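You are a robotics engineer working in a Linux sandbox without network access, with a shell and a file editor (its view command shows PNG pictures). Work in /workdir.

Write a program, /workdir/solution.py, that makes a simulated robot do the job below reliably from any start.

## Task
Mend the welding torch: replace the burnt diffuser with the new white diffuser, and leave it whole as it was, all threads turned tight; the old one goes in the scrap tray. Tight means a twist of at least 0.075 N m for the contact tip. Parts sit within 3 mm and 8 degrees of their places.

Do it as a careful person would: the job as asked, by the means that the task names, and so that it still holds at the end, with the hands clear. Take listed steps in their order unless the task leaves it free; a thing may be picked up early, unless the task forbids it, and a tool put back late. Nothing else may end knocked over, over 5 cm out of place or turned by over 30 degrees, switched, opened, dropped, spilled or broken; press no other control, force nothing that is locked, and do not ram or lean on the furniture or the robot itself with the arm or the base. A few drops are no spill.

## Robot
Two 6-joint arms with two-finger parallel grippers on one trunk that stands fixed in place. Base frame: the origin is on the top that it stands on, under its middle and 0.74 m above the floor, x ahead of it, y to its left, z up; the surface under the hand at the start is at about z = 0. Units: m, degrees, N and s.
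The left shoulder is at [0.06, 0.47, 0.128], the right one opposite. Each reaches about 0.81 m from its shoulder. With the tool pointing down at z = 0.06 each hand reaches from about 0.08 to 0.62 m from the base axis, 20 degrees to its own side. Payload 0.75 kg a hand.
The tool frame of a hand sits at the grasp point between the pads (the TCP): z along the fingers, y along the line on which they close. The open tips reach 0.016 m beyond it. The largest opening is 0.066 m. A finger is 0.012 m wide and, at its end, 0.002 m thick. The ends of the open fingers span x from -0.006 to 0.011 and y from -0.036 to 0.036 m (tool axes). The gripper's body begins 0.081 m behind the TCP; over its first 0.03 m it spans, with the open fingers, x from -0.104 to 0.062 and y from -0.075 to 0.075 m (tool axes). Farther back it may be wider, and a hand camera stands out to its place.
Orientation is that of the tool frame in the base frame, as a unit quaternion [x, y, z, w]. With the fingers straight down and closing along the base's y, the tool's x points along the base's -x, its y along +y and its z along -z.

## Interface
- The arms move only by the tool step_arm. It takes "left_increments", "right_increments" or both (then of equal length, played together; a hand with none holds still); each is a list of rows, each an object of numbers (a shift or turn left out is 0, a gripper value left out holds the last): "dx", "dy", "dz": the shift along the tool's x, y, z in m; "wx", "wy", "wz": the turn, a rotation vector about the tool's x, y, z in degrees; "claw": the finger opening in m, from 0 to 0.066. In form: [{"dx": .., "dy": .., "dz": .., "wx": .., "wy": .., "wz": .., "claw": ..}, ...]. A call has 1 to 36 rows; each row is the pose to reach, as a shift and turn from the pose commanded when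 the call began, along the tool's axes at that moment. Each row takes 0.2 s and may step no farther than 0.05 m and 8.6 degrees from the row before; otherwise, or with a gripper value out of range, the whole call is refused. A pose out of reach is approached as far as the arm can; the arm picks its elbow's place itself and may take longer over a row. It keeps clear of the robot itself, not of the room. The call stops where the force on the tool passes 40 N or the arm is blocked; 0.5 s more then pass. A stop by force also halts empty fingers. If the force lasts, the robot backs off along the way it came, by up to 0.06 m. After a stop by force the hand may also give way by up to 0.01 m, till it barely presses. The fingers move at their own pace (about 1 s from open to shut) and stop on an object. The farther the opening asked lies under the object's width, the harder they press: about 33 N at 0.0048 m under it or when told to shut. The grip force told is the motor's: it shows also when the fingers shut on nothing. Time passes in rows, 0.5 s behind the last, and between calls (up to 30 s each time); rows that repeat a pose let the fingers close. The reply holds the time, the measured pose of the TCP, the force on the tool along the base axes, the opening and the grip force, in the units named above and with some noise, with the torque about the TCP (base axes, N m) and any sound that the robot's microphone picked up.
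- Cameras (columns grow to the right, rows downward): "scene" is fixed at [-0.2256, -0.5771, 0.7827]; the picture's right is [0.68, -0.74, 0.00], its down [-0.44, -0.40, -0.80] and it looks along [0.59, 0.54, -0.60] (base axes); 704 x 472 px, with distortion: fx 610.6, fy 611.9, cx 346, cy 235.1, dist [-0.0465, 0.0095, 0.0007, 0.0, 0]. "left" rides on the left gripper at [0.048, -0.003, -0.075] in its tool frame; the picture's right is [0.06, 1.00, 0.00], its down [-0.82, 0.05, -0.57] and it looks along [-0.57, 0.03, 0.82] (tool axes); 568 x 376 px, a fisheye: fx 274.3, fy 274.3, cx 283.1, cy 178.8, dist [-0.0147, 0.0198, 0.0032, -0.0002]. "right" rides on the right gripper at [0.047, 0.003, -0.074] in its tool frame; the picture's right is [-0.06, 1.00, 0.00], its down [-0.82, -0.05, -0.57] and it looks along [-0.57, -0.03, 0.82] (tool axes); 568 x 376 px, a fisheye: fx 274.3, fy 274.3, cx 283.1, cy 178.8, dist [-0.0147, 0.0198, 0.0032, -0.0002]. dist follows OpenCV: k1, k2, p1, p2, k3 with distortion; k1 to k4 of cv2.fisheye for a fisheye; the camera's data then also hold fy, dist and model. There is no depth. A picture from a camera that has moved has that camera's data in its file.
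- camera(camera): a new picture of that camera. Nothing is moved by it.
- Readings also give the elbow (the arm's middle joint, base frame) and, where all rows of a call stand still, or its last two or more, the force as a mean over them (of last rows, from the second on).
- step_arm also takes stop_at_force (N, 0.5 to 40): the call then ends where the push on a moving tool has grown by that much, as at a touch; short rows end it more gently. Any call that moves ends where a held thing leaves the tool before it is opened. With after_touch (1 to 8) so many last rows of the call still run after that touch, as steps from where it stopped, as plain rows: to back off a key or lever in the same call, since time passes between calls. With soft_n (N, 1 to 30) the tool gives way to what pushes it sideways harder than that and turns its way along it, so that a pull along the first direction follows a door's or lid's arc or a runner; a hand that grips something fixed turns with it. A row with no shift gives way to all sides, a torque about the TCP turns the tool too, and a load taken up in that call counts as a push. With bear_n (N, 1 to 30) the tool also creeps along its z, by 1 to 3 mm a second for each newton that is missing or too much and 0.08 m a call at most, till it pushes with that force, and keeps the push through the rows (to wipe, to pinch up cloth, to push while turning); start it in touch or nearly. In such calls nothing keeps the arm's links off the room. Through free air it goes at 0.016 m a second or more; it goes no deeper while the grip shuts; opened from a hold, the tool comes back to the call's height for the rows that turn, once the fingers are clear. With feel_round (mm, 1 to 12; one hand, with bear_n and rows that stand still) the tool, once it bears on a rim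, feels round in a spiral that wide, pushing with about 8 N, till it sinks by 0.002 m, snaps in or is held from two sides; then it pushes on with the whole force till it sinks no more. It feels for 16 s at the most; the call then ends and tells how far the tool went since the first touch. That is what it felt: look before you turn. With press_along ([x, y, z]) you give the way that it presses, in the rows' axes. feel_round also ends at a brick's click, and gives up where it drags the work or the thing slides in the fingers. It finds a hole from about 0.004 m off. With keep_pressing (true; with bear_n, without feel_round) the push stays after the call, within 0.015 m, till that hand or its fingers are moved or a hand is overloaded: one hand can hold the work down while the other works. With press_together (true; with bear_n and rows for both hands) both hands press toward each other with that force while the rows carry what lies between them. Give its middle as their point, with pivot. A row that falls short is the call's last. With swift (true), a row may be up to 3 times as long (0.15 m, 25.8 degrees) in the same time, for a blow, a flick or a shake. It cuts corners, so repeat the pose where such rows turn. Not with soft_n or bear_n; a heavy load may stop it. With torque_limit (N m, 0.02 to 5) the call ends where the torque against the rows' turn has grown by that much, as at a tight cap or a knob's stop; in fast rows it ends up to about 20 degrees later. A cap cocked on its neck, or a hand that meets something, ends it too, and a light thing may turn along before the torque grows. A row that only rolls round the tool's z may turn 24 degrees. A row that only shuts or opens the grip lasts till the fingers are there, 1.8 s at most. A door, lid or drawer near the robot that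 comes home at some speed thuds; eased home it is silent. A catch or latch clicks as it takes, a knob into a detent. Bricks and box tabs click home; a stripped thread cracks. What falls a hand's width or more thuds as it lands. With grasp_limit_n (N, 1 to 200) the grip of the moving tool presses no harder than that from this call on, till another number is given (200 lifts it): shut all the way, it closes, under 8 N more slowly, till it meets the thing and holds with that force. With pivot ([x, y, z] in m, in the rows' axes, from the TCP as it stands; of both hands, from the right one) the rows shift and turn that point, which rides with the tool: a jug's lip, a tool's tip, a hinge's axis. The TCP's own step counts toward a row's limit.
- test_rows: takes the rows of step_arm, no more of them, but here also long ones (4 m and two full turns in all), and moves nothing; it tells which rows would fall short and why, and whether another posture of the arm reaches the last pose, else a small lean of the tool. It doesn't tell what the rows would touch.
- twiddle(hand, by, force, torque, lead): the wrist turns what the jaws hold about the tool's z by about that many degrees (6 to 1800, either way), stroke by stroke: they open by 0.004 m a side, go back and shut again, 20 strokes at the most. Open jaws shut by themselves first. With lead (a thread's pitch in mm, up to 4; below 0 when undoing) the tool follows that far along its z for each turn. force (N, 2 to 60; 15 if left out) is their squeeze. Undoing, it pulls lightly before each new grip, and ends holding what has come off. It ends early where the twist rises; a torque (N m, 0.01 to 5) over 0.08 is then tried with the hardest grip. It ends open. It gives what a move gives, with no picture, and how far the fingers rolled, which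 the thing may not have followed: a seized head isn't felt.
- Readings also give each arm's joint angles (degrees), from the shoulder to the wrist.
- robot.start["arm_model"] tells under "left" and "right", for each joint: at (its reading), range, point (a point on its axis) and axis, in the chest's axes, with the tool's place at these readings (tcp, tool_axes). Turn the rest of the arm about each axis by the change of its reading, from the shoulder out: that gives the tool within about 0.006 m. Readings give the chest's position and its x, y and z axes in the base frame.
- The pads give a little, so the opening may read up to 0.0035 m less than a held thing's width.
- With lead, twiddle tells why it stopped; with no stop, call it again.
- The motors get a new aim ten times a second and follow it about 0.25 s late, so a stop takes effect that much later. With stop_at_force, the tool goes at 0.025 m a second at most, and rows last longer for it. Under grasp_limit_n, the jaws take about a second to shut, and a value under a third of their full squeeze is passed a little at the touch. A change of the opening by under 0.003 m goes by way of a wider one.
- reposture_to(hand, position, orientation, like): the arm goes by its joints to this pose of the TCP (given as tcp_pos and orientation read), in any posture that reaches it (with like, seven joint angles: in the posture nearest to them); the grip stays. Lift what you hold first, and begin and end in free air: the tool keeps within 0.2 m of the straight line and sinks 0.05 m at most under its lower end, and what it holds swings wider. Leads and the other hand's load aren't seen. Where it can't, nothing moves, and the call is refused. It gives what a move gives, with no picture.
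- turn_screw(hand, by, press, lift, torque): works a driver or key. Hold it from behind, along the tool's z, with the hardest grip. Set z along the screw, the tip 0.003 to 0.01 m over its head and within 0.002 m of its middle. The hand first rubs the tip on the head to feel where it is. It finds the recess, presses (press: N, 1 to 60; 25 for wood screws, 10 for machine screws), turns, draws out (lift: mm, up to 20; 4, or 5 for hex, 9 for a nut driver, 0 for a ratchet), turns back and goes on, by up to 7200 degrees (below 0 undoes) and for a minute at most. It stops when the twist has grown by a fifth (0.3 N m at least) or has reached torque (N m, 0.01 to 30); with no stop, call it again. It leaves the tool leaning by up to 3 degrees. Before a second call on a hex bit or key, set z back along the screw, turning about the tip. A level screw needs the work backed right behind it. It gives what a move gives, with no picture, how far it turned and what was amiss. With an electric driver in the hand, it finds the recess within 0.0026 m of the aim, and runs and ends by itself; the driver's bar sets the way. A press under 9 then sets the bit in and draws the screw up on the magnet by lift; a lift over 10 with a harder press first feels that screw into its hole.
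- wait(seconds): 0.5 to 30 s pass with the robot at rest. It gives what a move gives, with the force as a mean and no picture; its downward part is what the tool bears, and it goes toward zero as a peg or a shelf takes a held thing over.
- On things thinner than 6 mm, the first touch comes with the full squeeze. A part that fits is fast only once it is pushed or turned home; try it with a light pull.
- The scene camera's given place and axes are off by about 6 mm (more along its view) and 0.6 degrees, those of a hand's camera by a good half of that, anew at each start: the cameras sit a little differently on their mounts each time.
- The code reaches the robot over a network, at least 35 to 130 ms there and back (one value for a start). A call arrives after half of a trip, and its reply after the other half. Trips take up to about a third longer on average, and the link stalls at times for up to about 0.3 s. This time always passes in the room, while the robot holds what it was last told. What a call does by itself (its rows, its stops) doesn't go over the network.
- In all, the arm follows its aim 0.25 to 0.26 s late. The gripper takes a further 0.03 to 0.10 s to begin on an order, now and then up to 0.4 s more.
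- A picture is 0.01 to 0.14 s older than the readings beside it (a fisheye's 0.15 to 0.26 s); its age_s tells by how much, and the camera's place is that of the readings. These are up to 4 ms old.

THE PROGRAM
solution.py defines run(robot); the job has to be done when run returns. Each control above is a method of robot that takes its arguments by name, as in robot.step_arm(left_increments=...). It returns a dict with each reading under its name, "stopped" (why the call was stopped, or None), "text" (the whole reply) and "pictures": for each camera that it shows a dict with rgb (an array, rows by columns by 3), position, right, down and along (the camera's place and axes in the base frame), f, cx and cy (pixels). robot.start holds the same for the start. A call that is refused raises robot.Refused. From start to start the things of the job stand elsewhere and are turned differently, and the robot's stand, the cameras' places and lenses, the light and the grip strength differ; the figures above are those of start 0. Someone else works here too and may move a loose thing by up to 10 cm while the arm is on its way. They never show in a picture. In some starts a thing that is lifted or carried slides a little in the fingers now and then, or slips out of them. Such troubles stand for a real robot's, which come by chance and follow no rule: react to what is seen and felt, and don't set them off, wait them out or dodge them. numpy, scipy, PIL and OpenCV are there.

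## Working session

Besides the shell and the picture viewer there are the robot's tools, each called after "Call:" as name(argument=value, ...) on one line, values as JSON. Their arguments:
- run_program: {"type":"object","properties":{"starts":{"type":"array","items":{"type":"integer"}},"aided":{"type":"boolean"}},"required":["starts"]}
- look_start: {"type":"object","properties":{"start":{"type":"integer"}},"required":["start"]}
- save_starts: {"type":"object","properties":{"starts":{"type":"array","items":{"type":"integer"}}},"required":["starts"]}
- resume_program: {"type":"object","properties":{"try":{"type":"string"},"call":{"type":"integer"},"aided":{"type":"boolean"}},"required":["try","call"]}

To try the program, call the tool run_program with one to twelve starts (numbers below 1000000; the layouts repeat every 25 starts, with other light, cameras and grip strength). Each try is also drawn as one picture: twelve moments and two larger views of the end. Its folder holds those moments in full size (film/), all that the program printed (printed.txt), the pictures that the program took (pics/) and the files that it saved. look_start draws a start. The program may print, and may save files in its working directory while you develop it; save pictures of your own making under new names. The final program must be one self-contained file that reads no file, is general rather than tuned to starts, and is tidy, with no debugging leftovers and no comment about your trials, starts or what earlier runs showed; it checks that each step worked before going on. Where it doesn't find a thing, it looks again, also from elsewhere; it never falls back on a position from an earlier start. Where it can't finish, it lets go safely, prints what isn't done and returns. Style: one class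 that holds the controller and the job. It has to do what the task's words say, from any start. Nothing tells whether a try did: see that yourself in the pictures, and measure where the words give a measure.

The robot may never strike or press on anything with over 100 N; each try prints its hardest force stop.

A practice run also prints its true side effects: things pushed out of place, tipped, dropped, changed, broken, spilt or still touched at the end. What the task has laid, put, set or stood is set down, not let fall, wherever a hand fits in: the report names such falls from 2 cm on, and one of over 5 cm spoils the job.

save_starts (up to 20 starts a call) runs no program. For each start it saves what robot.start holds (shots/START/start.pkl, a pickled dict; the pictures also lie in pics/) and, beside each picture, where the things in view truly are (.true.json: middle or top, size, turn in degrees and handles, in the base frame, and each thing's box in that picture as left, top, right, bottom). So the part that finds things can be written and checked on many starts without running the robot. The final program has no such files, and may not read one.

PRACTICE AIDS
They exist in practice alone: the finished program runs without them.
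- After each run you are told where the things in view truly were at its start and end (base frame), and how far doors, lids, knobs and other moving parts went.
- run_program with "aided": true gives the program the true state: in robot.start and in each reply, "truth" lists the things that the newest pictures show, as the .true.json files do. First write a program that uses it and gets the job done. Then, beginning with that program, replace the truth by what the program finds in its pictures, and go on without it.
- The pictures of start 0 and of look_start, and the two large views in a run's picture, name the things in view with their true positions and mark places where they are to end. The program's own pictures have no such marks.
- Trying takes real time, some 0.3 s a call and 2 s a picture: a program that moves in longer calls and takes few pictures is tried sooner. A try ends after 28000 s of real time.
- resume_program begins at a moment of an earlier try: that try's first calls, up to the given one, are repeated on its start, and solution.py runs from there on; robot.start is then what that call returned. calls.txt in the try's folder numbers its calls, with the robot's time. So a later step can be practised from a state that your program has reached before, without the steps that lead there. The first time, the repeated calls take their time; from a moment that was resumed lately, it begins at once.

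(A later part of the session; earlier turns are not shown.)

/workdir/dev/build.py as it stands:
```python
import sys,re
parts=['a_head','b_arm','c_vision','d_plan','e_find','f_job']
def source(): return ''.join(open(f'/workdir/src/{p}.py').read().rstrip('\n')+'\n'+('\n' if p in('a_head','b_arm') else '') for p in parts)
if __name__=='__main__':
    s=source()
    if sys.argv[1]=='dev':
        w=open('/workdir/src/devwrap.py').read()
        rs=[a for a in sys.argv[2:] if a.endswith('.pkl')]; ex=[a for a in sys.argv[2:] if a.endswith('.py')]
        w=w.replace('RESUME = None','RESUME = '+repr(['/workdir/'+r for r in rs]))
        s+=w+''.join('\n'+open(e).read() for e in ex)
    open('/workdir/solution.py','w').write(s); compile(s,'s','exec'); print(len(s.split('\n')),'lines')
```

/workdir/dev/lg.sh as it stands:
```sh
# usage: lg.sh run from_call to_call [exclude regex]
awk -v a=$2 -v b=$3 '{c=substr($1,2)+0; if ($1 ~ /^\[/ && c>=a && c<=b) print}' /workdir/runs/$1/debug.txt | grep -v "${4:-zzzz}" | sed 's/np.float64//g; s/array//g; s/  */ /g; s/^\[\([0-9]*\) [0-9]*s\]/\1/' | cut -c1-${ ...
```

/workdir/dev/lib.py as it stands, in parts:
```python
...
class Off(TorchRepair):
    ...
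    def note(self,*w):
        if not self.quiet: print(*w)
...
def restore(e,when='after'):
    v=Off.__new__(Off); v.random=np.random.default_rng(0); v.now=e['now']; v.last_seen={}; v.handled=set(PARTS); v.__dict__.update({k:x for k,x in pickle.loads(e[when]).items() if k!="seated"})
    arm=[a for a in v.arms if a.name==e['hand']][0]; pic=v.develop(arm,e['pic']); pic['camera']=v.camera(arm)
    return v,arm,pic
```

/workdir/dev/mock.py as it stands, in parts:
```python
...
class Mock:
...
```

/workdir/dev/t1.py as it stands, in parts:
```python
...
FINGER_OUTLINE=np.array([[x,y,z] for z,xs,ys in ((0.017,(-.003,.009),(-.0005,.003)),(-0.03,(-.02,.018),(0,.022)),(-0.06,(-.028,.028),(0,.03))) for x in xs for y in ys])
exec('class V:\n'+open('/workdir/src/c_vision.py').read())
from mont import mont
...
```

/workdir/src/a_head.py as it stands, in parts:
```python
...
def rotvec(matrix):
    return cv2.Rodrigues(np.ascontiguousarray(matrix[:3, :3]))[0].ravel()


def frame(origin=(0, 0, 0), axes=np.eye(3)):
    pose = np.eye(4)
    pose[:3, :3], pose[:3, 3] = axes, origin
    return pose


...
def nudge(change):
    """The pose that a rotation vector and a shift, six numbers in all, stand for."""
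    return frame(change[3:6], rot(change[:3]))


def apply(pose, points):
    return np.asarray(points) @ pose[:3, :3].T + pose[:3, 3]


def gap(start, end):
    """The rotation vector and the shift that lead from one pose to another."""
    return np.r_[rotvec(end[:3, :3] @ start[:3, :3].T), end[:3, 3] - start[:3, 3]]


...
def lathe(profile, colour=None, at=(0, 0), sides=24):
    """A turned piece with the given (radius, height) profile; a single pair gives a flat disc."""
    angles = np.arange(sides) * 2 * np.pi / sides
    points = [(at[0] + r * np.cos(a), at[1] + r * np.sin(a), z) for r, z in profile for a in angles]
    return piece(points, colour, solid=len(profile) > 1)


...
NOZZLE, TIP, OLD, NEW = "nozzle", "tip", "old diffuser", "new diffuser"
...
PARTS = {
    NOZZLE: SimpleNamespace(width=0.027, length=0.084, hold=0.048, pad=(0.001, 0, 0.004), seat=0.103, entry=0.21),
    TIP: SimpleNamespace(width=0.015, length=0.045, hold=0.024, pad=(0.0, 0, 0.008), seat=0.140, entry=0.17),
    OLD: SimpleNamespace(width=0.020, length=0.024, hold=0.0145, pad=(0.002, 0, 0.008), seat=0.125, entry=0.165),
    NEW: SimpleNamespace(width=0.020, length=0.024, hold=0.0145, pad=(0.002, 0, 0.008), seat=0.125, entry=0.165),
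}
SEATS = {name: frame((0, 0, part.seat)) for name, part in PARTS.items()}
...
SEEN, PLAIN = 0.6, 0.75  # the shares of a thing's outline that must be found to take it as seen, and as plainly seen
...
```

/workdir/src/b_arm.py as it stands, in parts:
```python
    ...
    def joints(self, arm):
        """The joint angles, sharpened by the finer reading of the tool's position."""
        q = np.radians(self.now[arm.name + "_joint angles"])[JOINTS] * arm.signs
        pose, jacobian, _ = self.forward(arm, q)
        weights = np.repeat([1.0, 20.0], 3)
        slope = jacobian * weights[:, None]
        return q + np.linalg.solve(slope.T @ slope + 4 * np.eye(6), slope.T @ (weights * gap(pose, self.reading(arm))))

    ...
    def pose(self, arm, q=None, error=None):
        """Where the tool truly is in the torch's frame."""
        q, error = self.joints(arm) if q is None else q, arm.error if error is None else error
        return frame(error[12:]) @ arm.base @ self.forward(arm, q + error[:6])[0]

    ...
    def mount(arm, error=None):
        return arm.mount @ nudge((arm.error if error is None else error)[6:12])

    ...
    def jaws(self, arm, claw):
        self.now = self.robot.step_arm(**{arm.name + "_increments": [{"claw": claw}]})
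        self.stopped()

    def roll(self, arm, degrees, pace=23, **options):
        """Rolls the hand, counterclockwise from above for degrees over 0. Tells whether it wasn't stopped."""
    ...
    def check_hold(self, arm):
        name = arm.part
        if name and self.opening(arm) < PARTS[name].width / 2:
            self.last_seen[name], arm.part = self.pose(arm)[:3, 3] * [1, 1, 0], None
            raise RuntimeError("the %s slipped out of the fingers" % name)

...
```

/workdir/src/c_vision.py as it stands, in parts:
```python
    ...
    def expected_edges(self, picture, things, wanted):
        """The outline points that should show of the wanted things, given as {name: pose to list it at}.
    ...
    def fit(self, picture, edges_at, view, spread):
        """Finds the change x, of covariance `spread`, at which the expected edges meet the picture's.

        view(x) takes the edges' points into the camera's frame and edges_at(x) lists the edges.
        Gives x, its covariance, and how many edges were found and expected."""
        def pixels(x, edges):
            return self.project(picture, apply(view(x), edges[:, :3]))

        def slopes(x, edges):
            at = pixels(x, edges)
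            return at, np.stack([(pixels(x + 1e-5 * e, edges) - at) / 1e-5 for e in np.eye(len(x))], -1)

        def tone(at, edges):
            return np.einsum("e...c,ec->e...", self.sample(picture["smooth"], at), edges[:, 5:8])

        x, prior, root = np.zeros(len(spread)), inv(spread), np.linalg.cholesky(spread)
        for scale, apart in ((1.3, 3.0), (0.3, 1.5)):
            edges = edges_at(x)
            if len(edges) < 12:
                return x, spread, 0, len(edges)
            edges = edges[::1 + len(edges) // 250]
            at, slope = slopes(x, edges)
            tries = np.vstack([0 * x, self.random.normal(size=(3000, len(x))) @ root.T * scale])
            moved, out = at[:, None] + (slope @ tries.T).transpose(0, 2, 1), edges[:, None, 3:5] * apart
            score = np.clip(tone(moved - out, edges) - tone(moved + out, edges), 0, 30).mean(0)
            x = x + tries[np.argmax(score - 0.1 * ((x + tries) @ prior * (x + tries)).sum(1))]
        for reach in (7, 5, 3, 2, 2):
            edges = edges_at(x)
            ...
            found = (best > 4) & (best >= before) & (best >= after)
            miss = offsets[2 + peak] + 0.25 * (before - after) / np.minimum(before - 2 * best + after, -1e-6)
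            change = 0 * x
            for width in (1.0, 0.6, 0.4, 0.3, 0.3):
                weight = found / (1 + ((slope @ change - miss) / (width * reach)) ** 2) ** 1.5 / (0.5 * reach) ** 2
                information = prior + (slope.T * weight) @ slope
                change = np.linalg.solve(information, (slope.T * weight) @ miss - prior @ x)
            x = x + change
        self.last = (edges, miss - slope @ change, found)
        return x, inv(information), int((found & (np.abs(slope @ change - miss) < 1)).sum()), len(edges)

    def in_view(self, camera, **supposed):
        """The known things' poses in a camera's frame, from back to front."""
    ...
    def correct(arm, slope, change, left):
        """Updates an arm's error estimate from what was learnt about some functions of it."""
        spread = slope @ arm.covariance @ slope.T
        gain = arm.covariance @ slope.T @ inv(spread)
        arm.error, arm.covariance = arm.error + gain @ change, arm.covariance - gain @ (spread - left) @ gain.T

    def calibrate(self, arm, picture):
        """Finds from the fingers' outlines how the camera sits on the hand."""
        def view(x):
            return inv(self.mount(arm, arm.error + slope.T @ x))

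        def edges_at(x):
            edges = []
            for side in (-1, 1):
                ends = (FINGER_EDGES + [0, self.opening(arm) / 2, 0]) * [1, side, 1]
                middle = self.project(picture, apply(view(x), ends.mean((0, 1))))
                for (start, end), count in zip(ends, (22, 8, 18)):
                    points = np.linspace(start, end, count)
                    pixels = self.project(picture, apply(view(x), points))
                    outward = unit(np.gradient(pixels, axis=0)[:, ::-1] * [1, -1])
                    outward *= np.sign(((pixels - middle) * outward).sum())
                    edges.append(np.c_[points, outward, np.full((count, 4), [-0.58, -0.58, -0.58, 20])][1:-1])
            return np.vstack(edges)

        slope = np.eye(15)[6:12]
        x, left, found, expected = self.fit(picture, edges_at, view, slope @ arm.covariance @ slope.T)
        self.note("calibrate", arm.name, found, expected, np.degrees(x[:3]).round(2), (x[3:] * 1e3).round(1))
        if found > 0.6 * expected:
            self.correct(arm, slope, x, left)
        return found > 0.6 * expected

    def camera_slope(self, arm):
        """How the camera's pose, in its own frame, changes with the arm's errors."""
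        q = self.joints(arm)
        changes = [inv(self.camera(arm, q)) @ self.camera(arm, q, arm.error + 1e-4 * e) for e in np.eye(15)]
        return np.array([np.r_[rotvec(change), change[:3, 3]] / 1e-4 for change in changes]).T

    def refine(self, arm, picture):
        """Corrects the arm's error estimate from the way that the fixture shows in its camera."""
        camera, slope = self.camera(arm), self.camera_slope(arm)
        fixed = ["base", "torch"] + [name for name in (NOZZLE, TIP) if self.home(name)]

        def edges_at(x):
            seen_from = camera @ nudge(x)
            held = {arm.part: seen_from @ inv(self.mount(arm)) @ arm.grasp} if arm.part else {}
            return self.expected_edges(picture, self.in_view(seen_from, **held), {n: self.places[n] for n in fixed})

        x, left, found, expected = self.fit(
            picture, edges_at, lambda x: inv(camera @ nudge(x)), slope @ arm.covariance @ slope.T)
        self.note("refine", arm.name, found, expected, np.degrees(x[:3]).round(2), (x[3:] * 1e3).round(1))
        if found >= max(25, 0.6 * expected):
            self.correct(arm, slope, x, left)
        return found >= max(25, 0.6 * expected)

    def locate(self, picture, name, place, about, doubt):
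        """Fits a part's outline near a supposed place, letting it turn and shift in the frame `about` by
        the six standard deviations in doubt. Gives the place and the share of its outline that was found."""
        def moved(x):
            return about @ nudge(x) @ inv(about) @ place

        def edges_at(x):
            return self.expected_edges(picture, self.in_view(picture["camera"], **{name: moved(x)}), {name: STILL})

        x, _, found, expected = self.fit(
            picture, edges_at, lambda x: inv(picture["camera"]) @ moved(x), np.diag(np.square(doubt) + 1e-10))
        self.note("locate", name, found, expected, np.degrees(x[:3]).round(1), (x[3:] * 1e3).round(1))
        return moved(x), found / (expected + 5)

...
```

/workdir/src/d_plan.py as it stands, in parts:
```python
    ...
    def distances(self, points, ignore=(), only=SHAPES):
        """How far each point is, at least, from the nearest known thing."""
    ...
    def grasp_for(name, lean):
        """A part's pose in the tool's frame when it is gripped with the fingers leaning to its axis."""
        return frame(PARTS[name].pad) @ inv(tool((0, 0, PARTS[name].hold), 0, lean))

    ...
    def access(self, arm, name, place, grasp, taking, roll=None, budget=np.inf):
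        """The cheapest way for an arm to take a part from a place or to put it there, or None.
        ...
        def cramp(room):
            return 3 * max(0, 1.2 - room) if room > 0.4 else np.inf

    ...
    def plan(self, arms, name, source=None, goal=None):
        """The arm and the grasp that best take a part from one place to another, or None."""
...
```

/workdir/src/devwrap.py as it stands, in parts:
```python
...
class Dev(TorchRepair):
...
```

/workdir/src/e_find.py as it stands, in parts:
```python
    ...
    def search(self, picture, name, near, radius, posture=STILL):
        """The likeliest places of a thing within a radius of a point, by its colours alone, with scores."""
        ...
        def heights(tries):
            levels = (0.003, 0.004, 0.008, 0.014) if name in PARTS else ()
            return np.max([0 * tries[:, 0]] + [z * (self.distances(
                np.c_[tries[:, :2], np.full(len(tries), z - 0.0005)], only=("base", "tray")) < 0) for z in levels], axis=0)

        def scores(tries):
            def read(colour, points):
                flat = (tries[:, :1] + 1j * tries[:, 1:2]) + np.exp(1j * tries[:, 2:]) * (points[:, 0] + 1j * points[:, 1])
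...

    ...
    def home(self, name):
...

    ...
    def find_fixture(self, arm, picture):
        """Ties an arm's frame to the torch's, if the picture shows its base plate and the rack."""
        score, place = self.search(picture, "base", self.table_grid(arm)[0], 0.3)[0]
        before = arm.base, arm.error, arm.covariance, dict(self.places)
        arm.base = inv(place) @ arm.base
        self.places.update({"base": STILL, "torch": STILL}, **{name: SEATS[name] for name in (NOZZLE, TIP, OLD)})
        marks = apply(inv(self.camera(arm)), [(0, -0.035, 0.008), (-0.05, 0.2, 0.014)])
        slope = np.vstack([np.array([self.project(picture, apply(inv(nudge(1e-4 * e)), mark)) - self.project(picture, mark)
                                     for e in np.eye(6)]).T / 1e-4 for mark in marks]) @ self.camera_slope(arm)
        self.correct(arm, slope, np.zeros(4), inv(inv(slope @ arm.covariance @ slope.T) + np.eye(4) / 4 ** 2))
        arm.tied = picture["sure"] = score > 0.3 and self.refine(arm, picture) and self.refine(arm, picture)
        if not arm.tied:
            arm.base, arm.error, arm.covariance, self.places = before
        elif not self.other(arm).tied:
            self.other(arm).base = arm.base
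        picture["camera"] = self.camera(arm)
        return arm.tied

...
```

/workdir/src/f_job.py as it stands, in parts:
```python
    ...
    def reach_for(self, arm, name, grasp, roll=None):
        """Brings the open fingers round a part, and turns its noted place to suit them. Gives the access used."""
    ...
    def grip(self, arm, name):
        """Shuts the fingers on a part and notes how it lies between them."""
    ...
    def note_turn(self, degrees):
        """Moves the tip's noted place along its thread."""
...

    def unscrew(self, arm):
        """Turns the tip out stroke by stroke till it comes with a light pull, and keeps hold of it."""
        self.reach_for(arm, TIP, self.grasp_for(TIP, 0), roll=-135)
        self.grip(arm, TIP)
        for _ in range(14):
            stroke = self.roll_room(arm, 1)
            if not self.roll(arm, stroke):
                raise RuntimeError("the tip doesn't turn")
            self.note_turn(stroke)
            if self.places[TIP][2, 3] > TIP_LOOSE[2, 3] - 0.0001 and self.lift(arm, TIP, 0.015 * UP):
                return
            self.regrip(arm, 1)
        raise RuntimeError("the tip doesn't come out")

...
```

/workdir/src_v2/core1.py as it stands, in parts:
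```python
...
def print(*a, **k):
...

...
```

```bash
cd /workdir && python3 - <<'EOF'
import re
L=open('runs/023_start0/debug.txt').read().split('\n')
# print, for every put of the tip, the feeds after the last look before release
marks=[i for i,l in enumerate(L) if 'spotted tip' in l]
for m in marks:
    j=m
    seg=[]
    while 'rim' not in L[j]: j-=1
    out=[]
    for l in L[j:m+40]:
        l=re.sub(r' +',' ',l)
        if ' rim' in l: out.append('rim'+l.split('rim')[1])
        elif 'feed [-3' in l or 'feed [ -3' in l: 
            out.append(l.split('feed')[1])
        elif 'TRUE tip' in l: out.append('yaw '+l.split('yaw')[1].split('|')[0])
        elif 'spotted tip' in l: break
    print(L[m][:12],out[0],out[-3:])
EOF
bash dev/lg.sh 022_start12 0 5000 zzz | grep -n -i "slipp\|left the tool" | head -3; bash dev/lg.sh 022_start3 0 5000 zzz | grep -n -i "slipp\|left the tool" | head -3;  bash dev/lg.sh 022_start13 0 5000 zzz | grep -n -i "slipp\|left the tool" | head -3; bash dev/lg.sh 022_start7 0 5000 zzz | grep -n -i "slipp\|left the tool" | head -3; bash dev/lg.sh 022_start1 0 5000 zzz | grep -n -i "slipp\|left the tool" | head -3
```

```text
[217 309s] s rim -0.5 [' [-3. 3.5 9.7] [0.3 0.2] [-1.02, 0.98, 0.54]', ' [-3. 3.3 6.4] [ 0.5 -0.5] [-2.11, 1.28, 3.16]', ' [-3. -0.1 6.4] [ 0.4 -0.4] [2.5, -3.95, 11.0]']
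[318 444s] s rim -0.9 [' [-3. 3.1 8.5] [0.3 0. ] [3.12, -3.69, 2.02]', ' [-3. 2.3 6.2] [ 0.7 -0.5] [2.22, -2.97, 9.64]', ' [-3. -0. 6.2] [ 0.6 -0.3] [1.77, -2.5, 11.03]']
[378 524s] s rim -0.0 [' [-3. 3.6 6.2] [ 0.7 -0.7] [-3.55, 4.77, -0.94]', ' [-3. 0. 6.1] [ 0.6 -0.6] [1.78, -1.92, 9.13]', ' [-3. 0. 6.1] [ 0.5 -0.5] [1.08, -0.81, 10.25]']
[445 613s] s rim -0.6 [' [-3. 1.6 7. ] [-0. -0.1] [2.76, -3.9, 2.88]', ' [-3. 0.8 6.2] [ 0.4 -0.2] [1.45, -1.46, 7.69]', ' [-3. 0.1 6.1] [ 0.3 -0.3] [-3.75, 5.54, 13.55]']
[509 698s] s rim -1.4 [' [-3. 3.9 7.6] [ 0.6 -0.4] [3.07, -3.64, 3.09]', ' [-3. 0.8 6.8] [ 0.6 -0.6] [2.36, -2.4, 9.07]', ' [-3. 0. 6.7] [ 0.5 -0.4] [0.46, -0.5, 11.5]']
[565 772s] s rim -0.5 [' [-3. 0.2 11.5] [-0.7 1. ] [2.5, -3.25, 2.56]', ' [-3. 3.9 7.7] [0.1 0.2] [2.75, -3.41, 2.61]', ' [-3. 1.5 6.2] [ 0.5 -0.3] [3.02, -3.3, 9.6]']
[621 847s] s rim -1.3 [' [-3. 2.5 7.6] [0.1 0.4] [3.49, -3.68, 2.29]', ' [-3. 1.1 6.5] [0.4 0.2] [4.23, -5.53, 9.02]', ' [-3. -0. 6.5] [0.2 0.2] [2.14, -3.49, 11.21]']
[691 940s] s rim -0.9 [' [-3. 3.1 7. ] [ 0.4 -0.3] [3.08, -3.47, 2.0]', ' [-3. 0.7 6.3] [ 0.6 -0.5] [3.42, -3.28, 9.43]', ' [-3. 0.1 6.2] [ 0.5 -0.3] [2.21, -1.77, 11.01]']
[751 1019s]  rim -1.5 [' [-3. 3.3 9.8] [-0.1 0.4] [3.5, -3.8, 2.16]', ' [-3. 3.3 6.5] [0.1 0.2] [3.1, -4.6, 3.09]', ' [-3. 0.1 6.4] [0.1 0.2] [2.43, -1.89, 9.79]']
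[822 1114s]  rim -0.8 [' [-3. 1.6 9. ] [0.3 0.5] [2.56, -3.34, 3.33]', ' [-3. 2.6 6.5] [ 0.3 -0.3] [1.55, -2.65, 9.71]', ' [-3. 0.1 6.4] [ 0.2 -0.1] [1.11, -2.58, 11.54]']
914:439 TEXT step_arm stopped in row 1 (left hand): the held thing left the tool; the commanded pose is now the measured one ['stopped in row 1 (left hand
916:441 trouble the tip slipped out of the fingers
```

```bash
cd /workdir && for r in 022_start12 022_start3 022_start13 022_start7 022_start1 022_start11; do echo $r $(grep -c "left the tool" runs/$r/debug.txt); done; r=$(grep -l "tip slipped" runs/022_*/debug.txt); echo $r; grep -v "search\|locate\|refine\|travel\|settle" $r | grep -B22 -A8 "tip slipped" | sed 's/np.float64//g; s/array//g; s/  */ /g' | cut -c1-130; echo; grep "TRUE tip" runs/023_start0/debug.txt | sed 's/  */ /g' | cut -d'|' -f1 | tr '\n' ';' | sed 's/TRUE tip//g; s/tilt//g'
```

```text
022_start12 1
022_start3 0
022_start13 0
022_start7 0
022_start1 0
022_start11 0
runs/022_start12/debug.txt
[409 596s] feed [-2.5 -2.8 5. ] [ 0.1 -0.1] [3.98, -4.15, 8.43]
[410 598s] feed [-2.5 -2.2 2.8] [ 0.8 -0.8] [1.96, -0.87, 4.35]
[411 599s] feed [-2.5 -0.1 2.7] [ 0.7 -0.7] [2.15, -1.56, 10.45]
[414 602s] feed [15. 16. 29.] [ 0.3 -0.5] [-3.34, 3.71, -3.93]
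[415 603s] feed [15. 14. 15.] [ 0.1 -0.4] [-2.95, 2.44, -3.33]
[416 604s] feed [15. 18.1 -3.2] [-0.2 -0.5] [-3.93, 4.28, -4.35]
[416 604s] trouble one hand alone can't swap the diffusers
[420 608s] feed [12. 12.8 32.2] [ 0.6 -0.5] [-3.69, 3.8, -4.25]
[421 609s] feed [12. 12. 20.2] [ 0.4 -0.4] [-6.56, 8.15, -5.35]
[422 610s] feed [12. 12.1 8.1] [ 0.3 -0.4] [-7.07, 8.24, -5.76]
[423 612s] feed [8.1 7.5 0.7] [ 0.2 -0.4] [-7.24, 8.66, -6.21]
[424 613s] MARK unscrew call 424 cpu 65
[427 618s] LOOK 47 left True tcp [ 0.8 -0.7 224.6] err [ 1.6 0.3 -0.3 -3. -2. 1. ]
[429 620s] feed [-12. -13.4 32.2] [0.2 0. ] [4.38, -5.05, 3.1]
[430 622s] feed [-12. -11.7 20.5] [ 0.2 -0.7] [7.43, -8.47, 2.79]
[431 623s] feed [-12. -12.8 7.7] [ 0.5 -0.1] [6.85, -8.37, 2.3]
[432 624s] feed [-7.7 -4.4 3.4] [-0.2 0.2] [3.32, -4.0, 2.72]
[433 625s] feed [-3.4 -4.1 -0.8] [-0.2 0.1] [2.86, -3.74, 2.72]
[435 626s] LOOK 48 left True tcp [ 0.6 0. 176.3] err [ 1.6 0.4 -0.3 -2.8 -2. 1. ]
[436 628s] grip tip 0.014
[439 631s] TEXT step_arm stopped in row 1 (left hand): the held thing left the tool; the commanded pose is now the measured one ['
[440 633s] trouble the left arm was stopped
[441 634s] trouble the tip slipped out of the fingers
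[444 637s] feed [12. 12.2 32.8] [ 1. -0.3] [-1.51, 2.5, -2.59]
[445 638s] feed [12. 12.3 20.5] [ 0.9 -0.8] [-2.73, 3.11, -3.67]
[446 639s] feed [12. 13.4 7.1] [ 0.2 -0.8] [-1.89, 2.35, -2.49]
[447 640s] feed [ 7.1 8. -0.9] [ 0.1 -0.2] [-3.24, 3.24, -3.79]
[451 645s] LOOK 49 left True tcp [-41. -15.1 247.8] err [ 1.7 0.3 -0.4 -2.8 -1.8 1.2]
[451 645s] TRUE tip [ 0. 0. 168.] tilt 0 yaw 106.0 | mine-true None
[451 645s] spotted tip 0.76 [ 0.2 0.3 144.8] [0. 0. 1.]
[451 645s] MARK unscrew call 451 cpu 67

[7 10s]  [ 0. 0. 163.]  0 yaw -90.0 ;[147 219s]  [-70. 347. 253.]  1 yaw 91.0 ;[155 228s]  [-71. 347. 253.]  1 yaw 91.0 ;[183 263s]  [-72. 347. 254.]  1 yaw 91.0 ;[190 278s]  [ -2. 2. 215.]  0 yaw 30.0 ;[201 291s]  [ 4. 3. 176.]  0 yaw 29.0 ;[256 360s]  [ 0. 0. 168.]  0 yaw 7.0 ;[288 411s]  [ 0. -1. 213.]  1 yaw 89.0 ;[300 424s]  [ 5. 2. 177.]  1 yaw 89.0 ;[350 492s]  [ 0. 1. 214.]  1 yaw -150.0 ;[362 506s]  [ 5. 2. 176.]  1 yaw -150.0 ;[417 582s]  [ 0. 0. 213.]  1 yaw -150.0 ;[429 595s]  [ 5. 2. 179.]  0 yaw -150.0 ;[484 671s]  [ 1. 0. 214.]  1 yaw -150.0 ;[496 684s]  [ 5. 2. 177.]  0 yaw -150.0 ;[540 745s]  [ 0. 0. 214.]  1 yaw -30.0 ;[553 760s]  [ 5. 2. 178.]  0 yaw -30.0 ;[596 819s]  [ -1. 1. 213.]  0 yaw 90.0 ;[608 832s]  [ 5. 2. 177.]  0 yaw 91.0 ;[662 907s]  [ 0. -1. 214.]  1 yaw 90.0 ;[677 924s]  [ 5. 2. 176.]  0 yaw 90.0 ;[723 988s]  [ 0. 0. 214.]  0 yaw -151.0 ;[736 1003s]  [ 5. 2. 179.]  0 yaw -151.0 ;[791 1079s]  [ 1. 0. 213.]  2 yaw -91.0 ;[803 1092s]  [ 5. 2. 176.]  2 yaw -90.0 ;
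```

```bash
cd /workdir
python3 - <<'EOF'
p='src/c_vision.py'; s=open(p).read()
s=s.replace('''        Gives x, its covariance, and how many edges were found and expected."""''','''        Gives x, its covariance, the expected edges and which of them were met."""''')
s=s.replace("return x, spread, 0, len(edges)","return x, spread, edges, np.zeros(len(edges), bool)")
s=s.replace('''        self.last = (edges, miss - slope @ change, found)
        return x, inv(information), int((found & (np.abs(slope @ change - miss) < 1)).sum()), len(edges)''','''        return x, inv(information), edges, found & (np.abs(slope @ change - miss) < 1)''')
s=s.replace('''        x, left, found, expected = self.fit(picture, edges_at, view, slope @ arm.covariance @ slope.T)
        self.note("calibrate", arm.name, found, expected, np.degrees(x[:3]).round(2), (x[3:] * 1e3).round(1))
        if found > 0.6 * expected:
            self.correct(arm, slope, x, left)
        return found > 0.6 * expected''','''        x, left, _, met = self.fit(picture, edges_at, view, slope @ arm.covariance @ slope.T)
        self.note("calibrate", arm.name, met.sum(), len(met), np.degrees(x[:3]).round(2), (x[3:] * 1e3).round(1))
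        if met.mean() > SEEN:
            self.correct(arm, slope, x, left)
        return met.mean() > SEEN''')
a=s.index("    def refine("); b=s.index("    def locate(")
s=s[:a]+'''    def refine(self, arm, picture, with_head=False):
        """Corrects the arm's error estimate from the way that the fixture shows. Tells whether it could.

        The flat base tells little of the camera's tilt, so that is sought anew where the torch's head doesn't fit."""
        def fit_from(start, spread):
            def edges_at(x):
                seen_from = camera @ nudge(start + x)
                held = {arm.part: seen_from @ inv(self.mount(arm)) @ arm.grasp} if arm.part else {}
                return self.expected_edges(picture, self.in_view(seen_from, **held), fixed)

            x, left, edges, met = self.fit(picture, edges_at, lambda x: inv(camera @ nudge(start + x)), spread)
            self.note("refine", arm.name, met.sum(), len(met), met[edges[:, 2] > 0.08].sum(), (edges[:, 2] > 0.08).sum(),
                      np.degrees((start + x)[:3]).round(2), ((start + x)[3:] * 1e3).round(1))
            return SimpleNamespace(x=start + x, left=left, met=met, head=met[edges[:, 2] > 0.08])

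        camera, slope = self.camera(arm), self.camera_slope(arm)
        fixed = {name: self.places[name] for name in ("base", "torch", NOZZLE, TIP, OLD) if name not in PARTS or self.home(name)}
        best = fit_from(np.zeros(6), slope @ arm.covariance @ slope.T)
        for tilt in (0.05, 0.03):
            if len(best.head) > 40 and best.head.mean() < 0.55:
                about_foot = np.vstack([np.eye(3), np.cross(apply(inv(camera), (0, -0.03, 0)), np.eye(3)).T]) * tilt
                other = fit_from(best.x, about_foot @ about_foot.T + np.diag([1e-6] * 6))
                best = other if other.met.sum() > best.met.sum() + 15 else best
        good = best.met.sum() >= max(25, SEEN * len(best.met))
        good = good and (not with_head or best.head.sum() >= max(25, 0.55 * len(best.head)))
        if good:
            self.correct(arm, slope, best.x, best.left)
        return good

'''+s[b:]
s=s.replace('''        x, _, found, expected = self.fit(
            picture, edges_at, lambda x: inv(picture["camera"]) @ moved(x), np.diag(np.square(doubt) + 1e-10))
        self.note("locate", name, found, expected, np.degrees(x[:3]).round(1), (x[3:] * 1e3).round(1))
        return moved(x), found / (expected + 5)''','''        x, _, _, met = self.fit(
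            picture, edges_at, lambda x: inv(picture["camera"]) @ moved(x), np.diag(np.square(doubt) + 1e-10))
        self.note("locate", name, met.sum(), len(met), np.degrees(x[:3]).round(1), (x[3:] * 1e3).round(1))
        return moved(x), met.sum() / (len(met) + 5)''')
open(p,'w').write(s)

p='src/e_find.py'; s=open(p).read()
s=s.replace('''            levels = (0.003, 0.004, 0.008, 0.014) if name in PARTS else ()
            return np.max([0 * tries[:, 0]] + [z * (self.distances(
                np.c_[tries[:, :2], np.full(len(tries), z - 0.0005)], only=("base", "tray")) < 0) for z in levels], axis=0)
''','''            levels = product((0.003, 0.004, 0.008, 0.014) if name in PARTS else (), (-0.006, 0.006))
            return np.max([0 * tries[:, 0]] + [z * (self.distances(np.c_[tries[:, :2] + aside, np.full(
                len(tries), z - 0.0005)], only=("base", "tray")) < 0) for z, aside in levels], axis=0)
''')
s=s.replace("score > 0.3 and self.refine(arm, picture) and self.refine(arm, picture)","score > 0.3 and self.refine(arm, picture, with_head=True)")
open(p,'w').write(s)

p='src/f_job.py'; s=open(p).read()
s=s.replace('''        self.reach_for(arm, TIP, self.grasp_for(TIP, 0), roll=-135)
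        self.grip(arm, TIP)
        for _ in range(14):
''','''        loose = not self.home(TIP)
        self.reach_for(arm, TIP, self.grasp_for(TIP, 0), roll=45 if loose else -135)
        self.grip(arm, TIP)
        if loose and self.roll(arm, -120):  # a thread that has barely taken can block when turned back
            self.note_turn(-120)
        for _ in range(14):
''')
open(p,'w').write(s)
EOF
cat > dev/t12.py <<'EOF'
# robustness of find_fixture under larger arm errors: perturb the reading-side error of first survey pictures
exec(open('/workdir/dev/lib.py').read())
Off.quiet=True
import sys,glob
rng=np.random.default_rng(int(sys.argv[1])); scale=float(sys.argv[2])
tot=[0,0,0]
for run in sorted(glob.glob('/workdir/runs/02[23]_start*')):
    log=pickle.load(open(f'{run}/log.pkl','rb')); out=[]
    for i,e in enumerate(log[:6]):
        v,arm,pic=restore(e,'before')
        if arm.tied: continue
        # reference: unperturbed
        ok0=v.find_fixture(arm,pic); ref=v.camera(arm); 
        res=''
        for k in range(3):
            v,arm,pic=restore(e,'before'); v.random=np.random.default_rng(k)
            # start from the fitted error plus a random offset
            w,a2,p2=restore(e,'before'); w.find_fixture(a2,p2)
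            arm.error=arm.error.copy(); arm.error[:6]=a2.error[:6]+np.radians([3,1.5,1.5,2.5,2,2])*scale*rng.normal(size=6)
            pic['camera']=v.camera(arm)
            ok=v.find_fixture(arm,pic); d=gap(ref,v.camera(arm))
            kind=0 if ok and norm(d[3:])<.004 else 1 if not ok else 2
            tot[kind]+=1; res+='.-X'[kind]
        out.append(f"{i}{'' if ok0 else '!'}{res}")
    print(run[-11:],' '.join(out),flush=True)
print(tot)
EOF
(timeout 550 python3 dev/t12.py 0 1.0 > /tmp/o1 2>&1 &); timeout 550 python3 dev/t12.py 1 1.6 > /tmp/o2 2>&1; sleep 3; paste /tmp/o1 /tmp/o2
```

```text
/022_start1 0... 3...	/022_start1 0... 3..-
022_start11 0-.. 3...	022_start11 0... 3.-.
022_start12 0... 3...	022_start12 0... 3...
022_start13 0... 3-..	022_start13 0..- 3.-.
/022_start3 0... 3...	/022_start3 0... 3...
/022_start7 0... 3...	/022_start7 0-.X 3...
/023_start0 0... 3-.-	/023_start0 0... 3--.
023_start10 0... 3..-	023_start10 0... 3-..
023_start12 0... 3...	023_start12 0... 3...
023_start14 0... 3.-.	023_start14 0... 3.-.
023_start16 0!--- 3...	023_start16 0!--- 3...
/023_start2 0... 3.-.	/023_start2 0..- 3-..
/023_start3 0... 3...	/023_start3 0... 3.-.
/023_start4 0.X. 3...	/023_start4 0... 3..-
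/023_start7 0... 3...	/023_start7 0... 3--.
/023_start8 0... 3...	/023_start8 0... 3..-
[85, 10, 1]	[76, 19, 1]
```

```bash
cd /workdir && python3 - <<'EOF'
p='src/c_vision.py'; s=open(p).read()
s=s.replace('''        if good:
            self.correct(arm, slope, best.x, best.left)
        return good
''','''        if good:  # in two steps, since the slope changes on the way
            self.correct(arm, slope, best.x, spread)
            rest = inv(self.camera(arm)) @ camera @ nudge(best.x)
            self.correct(arm, self.camera_slope(arm), np.r_[rotvec(rest), rest[:3, 3]], best.left)
        return good
''')
s=s.replace('''        best = fit_from(np.zeros(6), slope @ arm.covariance @ slope.T)
''','''        spread = slope @ arm.covariance @ slope.T
        best = fit_from(np.zeros(6), spread)
''')
open(p,'w').write(s)
EOF
sed -i "s/tot\[kind\]+=1; res+='.-X'\[kind\]/tot[kind]+=1; res+='.-X'[kind]+(str((np.r_[np.degrees(d[:3]),d[3:]*1e3]).round(1)) if kind==2 else '')/" dev/t12.py
(timeout 550 python3 dev/t12.py 0 1.0 > /tmp/o1 2>&1 &); timeout 550 python3 dev/t12.py 1 1.6 > /tmp/o2 2>&1; sleep 3; grep -h "X\|^\[" /tmp/o1 /tmp/o2; cat dev/mock.py
```

```text
023_start12 0..X[ 0.1 -0.5 -0.  -3.9 -0.3 -1.4] 3...
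[86, 9, 1]
/022_start7 0-.X[ 0.2 -0.5  0.  -4.   1.   6.5] 3...
[76, 19, 1]
"""Kinematic mock: no pictures; look/spot/find_fixture use the truth. Tests logic, reach and clearances."""
exec(open('/workdir/dev/lib.py').read())
from scipy.spatial.transform import Rotation
import traceback,re,io,contextlib
class Refused(Exception): pass
class Mock:
    Refused=Refused
    def __init__(s,i):
        s.start=start(i); s.v=v=blank(i); v.quiet=True; T=truth(i); o=np.array(T['gas nozzle']['centre'])*[1,1,0]; s.t=0; s.calls=0; s.pics=0
        rng=np.random.default_rng(i)
        for a in v.arms: a.base=frame(-o); a.error[:6]=np.radians(rng.normal(size=6)*[1,1,1,2,1.5,1.5]); a.q=v.joints(a); a.w=.066; a.u=a.q.copy()
        l=T['torch leaflet']; w=T['white diffuser']; c=np.array(w['centre'])-o
        v.places={'base':STILL,'torch':STILL,'tray':frame((-.05,-.24,0)),'leaflet':frame(np.array(l['centre'])*[1,1,0]-o)@spin(l['yaw']+90)@frame((-.0965,0,0)),**{n:SEATS[n] for n in (NOZZLE,TIP,OLD)}}
        v.places[NEW]=frame(c-[0,0,.012]) if w['tilt']<45 else frame((c[0],c[1],.01))@spin(-80)@spin(90,1)@spin(90)@frame((0,0,-.012))
        s.thread=1440; s.over=0; s.fz={'left':0,'right':0}; s.worst=9; s.reply()
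    def reply(s,text=''):
        v=s.v; r=dict(v.now,stopped=None,text=text,time_s=s.t); s.calls+=1
        for a in v.arms:
            P=v.forward(a,a.q)[0]; r[a.name+'_tcp_pos']=P[:3,3].tolist(); r[a.name+'_orientation']=Rotation.from_matrix(P[:3,:3]).as_quat().tolist()
            r[a.name+'_joint angles']=np.insert(np.degrees(a.q*a.signs),2,0).tolist(); r[a.name+'_grip_width']=a.w
            r[a.name+'_wrist_force']=[0,0,s.fz[a.name]]; r[a.name+'_wrist_torque']=[0,0,0.03+(0.3 if a.part==TIP and s.thread>=1440 else 0)]
        v.now=r; return r
    def ik(s,a,P,q):
        for _ in range(12):
            at,J,_=s.v.forward(a,q); g=gap(at,P)
            if norm(g)<1e-7: break
            q=q+np.linalg.solve(J.T@J+1e-8*np.eye(6),J.T@g)
        assert norm(g)<1e-3 and (q>a.limits[:,0]).all() and (q<a.limits[:,1]).all(),('short',np.degrees(q))
        return q
    def follow(s,a,u):
        v=s.v; B=v.stiction(a,a.q); q=np.clip(a.q,u-B[1],u-B[0]); a.u=u
        s.fz[a.name]=0
        if a.part:
            P=v.pose(a,q)@a.grasp; on=norm(P[:2,3])<(.0025 if a.part==TIP else .006) and P[2,3]>.08 or (a.part==TIP and s.thread>5)
            floor=(PARTS[a.part].seat if on else .004 if P[1,3]<-.17 and P[1,3]>-.3 and abs(P[0,3]+.05)<.05 else 0)
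            if a.part==TIP and not on and norm(P[:2,3])<.009 and P[2,3]>.1: floor=STEM_TOP
            if a.part==TIP and on:
                s.thread=min(1440,max(0,s.thread-np.degrees(q[5]-a.q[5]))) if P[2,3]<.147 or s.thread>5 else 0
                if s.thread>5: q=s.ik(a,inv(frame(a.error[12:])@a.base)@frame(-P[:3,3]*[1,1,0])@v.pose(a,q),q+a.error[:6])-a.error[:6]
                floor=.14+(1440-s.thread)/360*PITCH
            if P[2,2]>.9 and P[2,3]<floor or (a.part==TIP and s.thread>5):
                s.fz[a.name]=2000*(floor-P[2,3]); goal=inv(frame(a.error[12:])@a.base)@frame(UP*(floor-P[2,3]))@v.pose(a,q); q=s.ik(a,goal,q+a.error[:6])-a.error[:6]
        a.q=q; s.reply(); s.calls-=1
        pose=v.pose(a); ign=[n for n in PARTS if n in v.places and norm(apply(v.places[n],UP*PARTS[n].hold)-pose[:3,3])<.07]
        c=v.clearance(a,q,a.w,ign)
        if c<s.worst: s.worst=c; s.worst_at=(s.calls,a.name,pose[:3,3].round(3))
    def step_arm(s,**kw):
        v=s.v
        for a in v.arms:
            rows=kw.get(a.name+'_increments')
            if not rows: continue
            assert len(rows)<=36; P0=v.forward(a,a.u)[0]; last=P0
            for r in rows:
                P=P0@frame([r.get(k,0) for k in('dx','dy','dz')],rot(np.radians([r.get(k,0) for k in('wx','wy','wz')]))); g=gap(last,P); last=P
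                if norm(g[3:])>.05 or np.degrees(norm(g[:3]))>(24 if set(r)<={'wz','claw'} else 8.6): raise Refused(str(g))
                s.follow(a,s.ik(a,P,a.u)); s.t+=.2
                if 'claw' in r: s.claw(a,r['claw'])
        s.t+=.6; return s.reply()
    def claw(s,a,w):
        v=s.v; T=v.pose(a)
        if a.part and w>PARTS[a.part].width:
            v.places[a.part]=T@a.grasp; a.part=None
        if w<.01 and not a.part:
            for n in (NOZZLE,TIP,OLD,NEW):
                if n in v.places and norm(apply(v.places[n],UP*PARTS[n].length/2)-apply(T,PARTS[n].pad))<.02:
                    if v.places[n][2,2]<.5: v.places[n]=s.ctl.places[n].copy()
                    a.part,a.grasp=n,inv(T)@v.places.pop(n); a.grasp=frame((0,-apply(a.grasp,UP*PARTS[n].hold)[1],0))@a.grasp; break
        a.w=max(w,PARTS[a.part].width-.001 if a.part else 0)
    def reposture_to(s,hand,position,orientation,like):
        a=s.v.arms[hand=='right']; s.follow(a,s.ik(a,frame(position,Rotation.from_quat(orientation).as_matrix()),a.q)); s.t+=1; return s.reply()
    def wait(s,seconds): s.t+=seconds; return s.reply()
class Sim(Off):
    keep=('carry','MARK','trouble')
    def note(self,*w):
        if not self.quiet or w[0] in self.keep: self.lines.append(' '.join(map(str,w))); 
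        if not self.quiet: print(self.robot.calls,*w)
    def calibrate(self,arm,pic): return True
    def develop(self,arm,pic): return {}
    def look(self,arm):
        self.robot.pics+=1; self.check_hold(arm); t=self.robot.v.arms[arm.name=='right']
        if arm.part and norm(gap(arm.grasp,t.grasp)[3:])>.003: arm.grasp=t.grasp.copy()
        return dict(sure=True)
    def find_fixture(self,arm,pic):
        t=self.robot.v.arms[arm.name=='right']; arm.base,arm.error,arm.tied=t.base,t.error.copy(),True; self.other(arm).base=t.base
        self.places.update({n:self.robot.v.places[n] for n in ('base','torch',NOZZLE,TIP,OLD)}); return True
    def tray_in_place(self,pic): return True
    def make_out(self,pic,name,near,radius):
        P=self.robot.v.places[name]
        if P[2,2]>.9 and name in PARTS and name!=TIP: P=frame(P[:3,3])
        return P,.9
if __name__=='__main__':
    verbose='-v' in sys.argv
    for i in [int(a) for a in sys.argv[1:] if a!='-v']:
        m=Mock(i); v=m.ctl=Sim(m); v.lines=[]; v.quiet=not verbose; t=time.time(); end='ok'
        try:
            with contextlib.redirect_stdout(sys.stdout if verbose else io.StringIO()): v.run()
        except SystemExit: end='exit'
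        except Exception as e: end=traceback.format_exc()[-900:] if verbose or not isinstance(e,RuntimeError) else repr(e)
        print(i,end,v.undone(),f'sim {m.t:.0f}s calls {m.calls} pics {m.pics} cpu {time.time()-t:.0f} worst {m.worst:.2f}',m.worst_at[2] if m.worst<1 else '','|',';'.join(dict.fromkeys(re.sub(r'carry (...)\w*( diffuser)? (.)\w* (\S+ \S+) .*',r'\1 \3 \4',l) for l in v.lines if not verbose)),flush=True)
```

```bash
cd /workdir && cat > dev/mc.py <<'EOF'
import sys; sys.argv,args=sys.argv[:1],sys.argv[1:]
src=open('/workdir/dev/mock.py').read().split("if __name__")[0]; exec(src)
rng=np.random.default_rng(int(args[0])); n=int(args[1])
for i in map(int,args[2:]):
    m=Mock(i); v=m.v; home=v.places[NEW][:3,3].copy(); v.turner=v.helper=None
    ways=[v.access(a,TIP,SEATS[TIP],v.grasp_for(TIP,0),True) for a in v.arms]
    turner=v.arms[int(np.argmin([w.cost if w else np.inf for w in ways]))]
    out=[]; k=0; t=time.time()
    while k<n:
        a=rng.uniform(0,2*np.pi); p=home*[1,1,0]+rng.uniform(.03,.1)*np.array([np.cos(a),np.sin(a),0])*(k>0)+(k==0)*rng.normal(size=3)*[.002,.002,0]
        ring=lathe([(.0105,0)]).points
        for z in (0,.008,.014):
            d=[v.distances(np.vstack([ring+p+[0,0,z+h] for h in (.0005,.012,.024)]),[NEW]).min()]
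            if d[0]>0 and (z==0 or v.distances((p+[0,0,z-.0005])[None],only=('base',))[0]<0): break
        else: 
            if k==0: k+=1
            continue
        k+=1
        v.places[NEW]=frame(p+[0,0,z]); plan=v.plan(v.arms,NEW,v.places[NEW])
        if not plan:
            places=v.places; v.places={a:b for a,b in places.items() if a not in (NOZZLE,)}; plan2=v.plan(v.arms,NEW,v.places[NEW]); v.places=places
            out.append(f"{'noz' if plan2 else 'NONE'}{((p+[0,0,z])*1e3).round().astype(int).tolist()}")
        elif plan.cost>2: out.append(f"{plan.cost:.1f}{((p+[0,0,z])*1e3).round().astype(int).tolist()}")
    print(i,'home',(home*1e3).round().astype(int).tolist(),'leaf',(v.places['leaflet'][:2,3]*1e3).round().astype(int).tolist(),' '.join(out),f'{time.time()-t:.0f}s',flush=True)
EOF
(timeout 570 python3 dev/mc.py 0 14 $(seq 0 12) > /tmp/o1 2>&1 &); timeout 570 python3 dev/mc.py 1 14 $(seq 13 24) > /tmp/o2 2>&1; sleep 5; cat /tmp/o1 /tmp/o2
```

```text
0 home [44, -24, 8] leaf [107, -78] 2.2[56, -52, 0] 3.6[8, 1, 8] 17s
1 home [-57, 39, 0] leaf [109, -52] 4.1[2, 2, 8] 9s
2 home [25, -13, 8] leaf [117, 60] 4.3[25, -12, 8] NONE[56, 3, 0] 2.9[102, 7, 0] 18s
3 home [-35, -10, 8] leaf [74, -66] 3.2[40, -56, 8] 10s
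4 home [-10, 75, 10] leaf [131, 35]  3s
5 home [-40, 165, 14] leaf [67, -41]  1s
6 home [40, 129, 0] leaf [142, -7]  1s
13 home [89, 47, 0] leaf [150, 97]  4s
14 home [-3, -97, 8] leaf [73, 20] NONE[7, -9, 8] noz[27, -2, 8] 15s
15 home [-114, 133, 0] leaf [164, -15]  1s
16 home [76, 59, 0] leaf [191, -49]  3s
17 home [37, 143, 0] leaf [125, 148]  1s
18 home [21, 50, 0] leaf [184, 39]  11s
19 home [-96, 170, 0] leaf [94, 113]  1s
20 home [34, 112, 0] leaf [116, 89]  4s
21 home [-37, 114, 14] leaf [78, 70]  1s
22 home [-95, 155, 0] leaf [164, 74]  4s
23 home [62, 54, 0] leaf [145, 13] 2.8[63, -1, 0] 10s
24 home [27, 201, 0] leaf [72, -40]  4s
```

```bash
sleep 30; cat /tmp/o1 | tail -7; cd /workdir; python3 - <<'EOF'
import json,glob,re
# where was the diffuser moved to in real runs?
for f in sorted(glob.glob('runs/0*/debug.txt')):
    seen=[]
    for l in open(f):
        if 'TRUE new diffuser' in l and 'tilt' in l:
            m=re.search(r'\[\s*(-?\d+)\.?\d*\s+(-?\d+)\.?\d*\s+(-?\d+)\.?\d*\s*\] tilt (\d+)',l)
            if m and int(m[3])<30: 
                p=tuple(map(int,m.groups()))
                if not seen or abs(p[0]-seen[-1][1][0])+abs(p[1]-seen[-1][1][1])>8: seen.append((l.split(']')[0][1:],p))
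    if len(seen)>1: print(f.split('/')[1],seen[:4])
EOF
```

```text
6 home [40, 129, 0] leaf [142, -7]  1s
7 home [23, 80, 0] leaf [124, -86] 4.2[14, -9, 8] 10s
8 home [72, 8, 0] leaf [112, 117] 3.4[32, -5, 8] 21s
9 home [20, 161, 0] leaf [82, 5]  1s
10 home [-45, 233, 14] leaf [119, -74]  1s
11 home [-78, 76, 0] leaf [79, -84]  4s
12 home [78, 55, 0] leaf [179, -54]  4s
011_start1 [('7 14s', (-57, 39, 12, 0)), ('177 228s', (-110, 81, 12, 0))]
011_start20 [('7 11s', (34, 112, 12, 0)), ('56 84s', (-115, -29, 12, 0)), ('217 263s', (-142, 30, 12, 0))]
011_start21 [('7 11s', (-37, 114, 26, 0)), ('56 90s', (-139, 1, 12, 0)), ('215 263s', (-209, -22, 12, 0))]
013_start9 [('7 11s', (20, 161, 12, 0)), ('258 301s', (-178, 149, 12, 0))]
022_start12 [('7 11s', (78, 55, 12, 0)), ('54 89s', (109, -20, 12, 0)), ('239 340s', (131, 42, 12, 0))]
022_start3 [('7 14s', (-35, -10, 20, 0)), ('184 279s', (13, 16, 20, 0)), ('268 420s', (-109, -75, 12, 0))]
023_start12 [('7 11s', (78, 55, 12, 0)), ('60 96s', (112, -18, 12, 0)), ('222 308s', (97, -90, 12, 0))]
023_start2 [('7 11s', (25, -13, 20, 0)), ('60 127s', (-109, -26, 12, 0))]
023_start4 [('7 11s', (-8, 63, 9, 90)), ('55 100s', (-117, 11, 12, 0))]
023_start8 [('7 13s', (72, 8, 12, 0)), ('54 106s', (-115, 27, 12, 0))]
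```

```bash
cd /workdir && python3 - <<'EOF'
p='src/d_plan.py'; s=open(p).read()
s=s.replace("return 3 * max(0, 1.2 - room) if room > 0.4 else np.inf","return 3 * max(0, 1.2 - room) + 15 * max(0, 0.4 - room) if room > 0.2 else np.inf")
open(p,'w').write(s)
EOF
cat > dev/e16.py <<'EOF'
# deliberate drops
import sys
K = int(os.getcwd().split("start")[-1])
DROP = {1: (NOZZLE, "nozzle", 1, .5), 5: (TIP, "old", 1, .5), 6: (OLD, "old", 1, .4), 9: (NEW, "new", 1, .6), 15: (TIP, "screw", 1, .9), 17: (NOZZLE, "close", 1, .8),
        11: (TIP, "old", 1, 1.0), 13: (NEW, "new", 1, 1.0), 21: (OLD, "old", 1, .1), 22: (TIP, "screw", 1, .6)}.get(K)
_drive, _mark = Dev.drive, Dev.mark
def mark(self, tag):
    self.tag = tag; _mark(self, tag)
def drive(self, arm, commands, claw=None):
    global DROP
    if DROP and arm.part == DROP[0] and getattr(self, "tag", "") == DROP[1] and sys._getframe(1).f_code.co_name == "travel" and commands:
        prev = commands[-2] if len(commands) > 1 else self.joints(arm)
        _drive(self, arm, commands[:-1] + [prev + (commands[-1] - prev) * DROP[3]])
        self.note("DROPPING", arm.part, (self.pose(arm)[:3, 3] * 1e3).round()); DROP = None
        self.jaws(arm, 0.05); self.jaws(arm, 0.0)
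        return self.check_hold(arm)
    return _drive(self, arm, commands, claw)
Dev.drive, Dev.mark = drive, mark
EOF
(timeout 500 python3 dev/mock.py 0 2 14 > /tmp/o1 2>&1 &); timeout 500 python3 dev/mock.py 3 4 7 12 > /tmp/o2 2>&1; sleep 20; cat /tmp/o1 /tmp/o2 | cut -c1-220; python3 dev/build.py dev dev/e16.py
```

```text
0 ok  sim 517s calls 334 pics 31 cpu 37 worst 0.73 [ 0.049 -0.039  0.052] | new l 15 2.46;noz l 0 0.01;old r 42 1.14;new r 42 1.03
2 ok  sim 539s calls 345 pics 31 cpu 40 worst 0.44 [0.045 0.04  0.061] | new l 57 6.02;noz l 0 0.05;old r 42 1.15;new r 42 1.05
3 ok  sim 469s calls 300 pics 28 cpu 18 worst 1.17  | noz l 15 0.26;old r 25 0.68;new r -33 1.1
4 ok  sim 536s calls 352 pics 31 cpu 24 worst 0.97 [-0.112  0.013  0.021] | new l 57 3.05;noz l 0 0.01;old r 33 0.95;new r 33 0.63
7 ok  sim 491s calls 312 pics 28 cpu 17 worst 1.30  | noz l 15 0.26;old l 42 0.96;new l 0 0.02
12 ok  sim 524s calls 349 pics 31 cpu 16 worst 1.29  | new l -15 0.44;noz l 0 0.02;old r 33 0.94;new r 33 0.68
1592 lines
```

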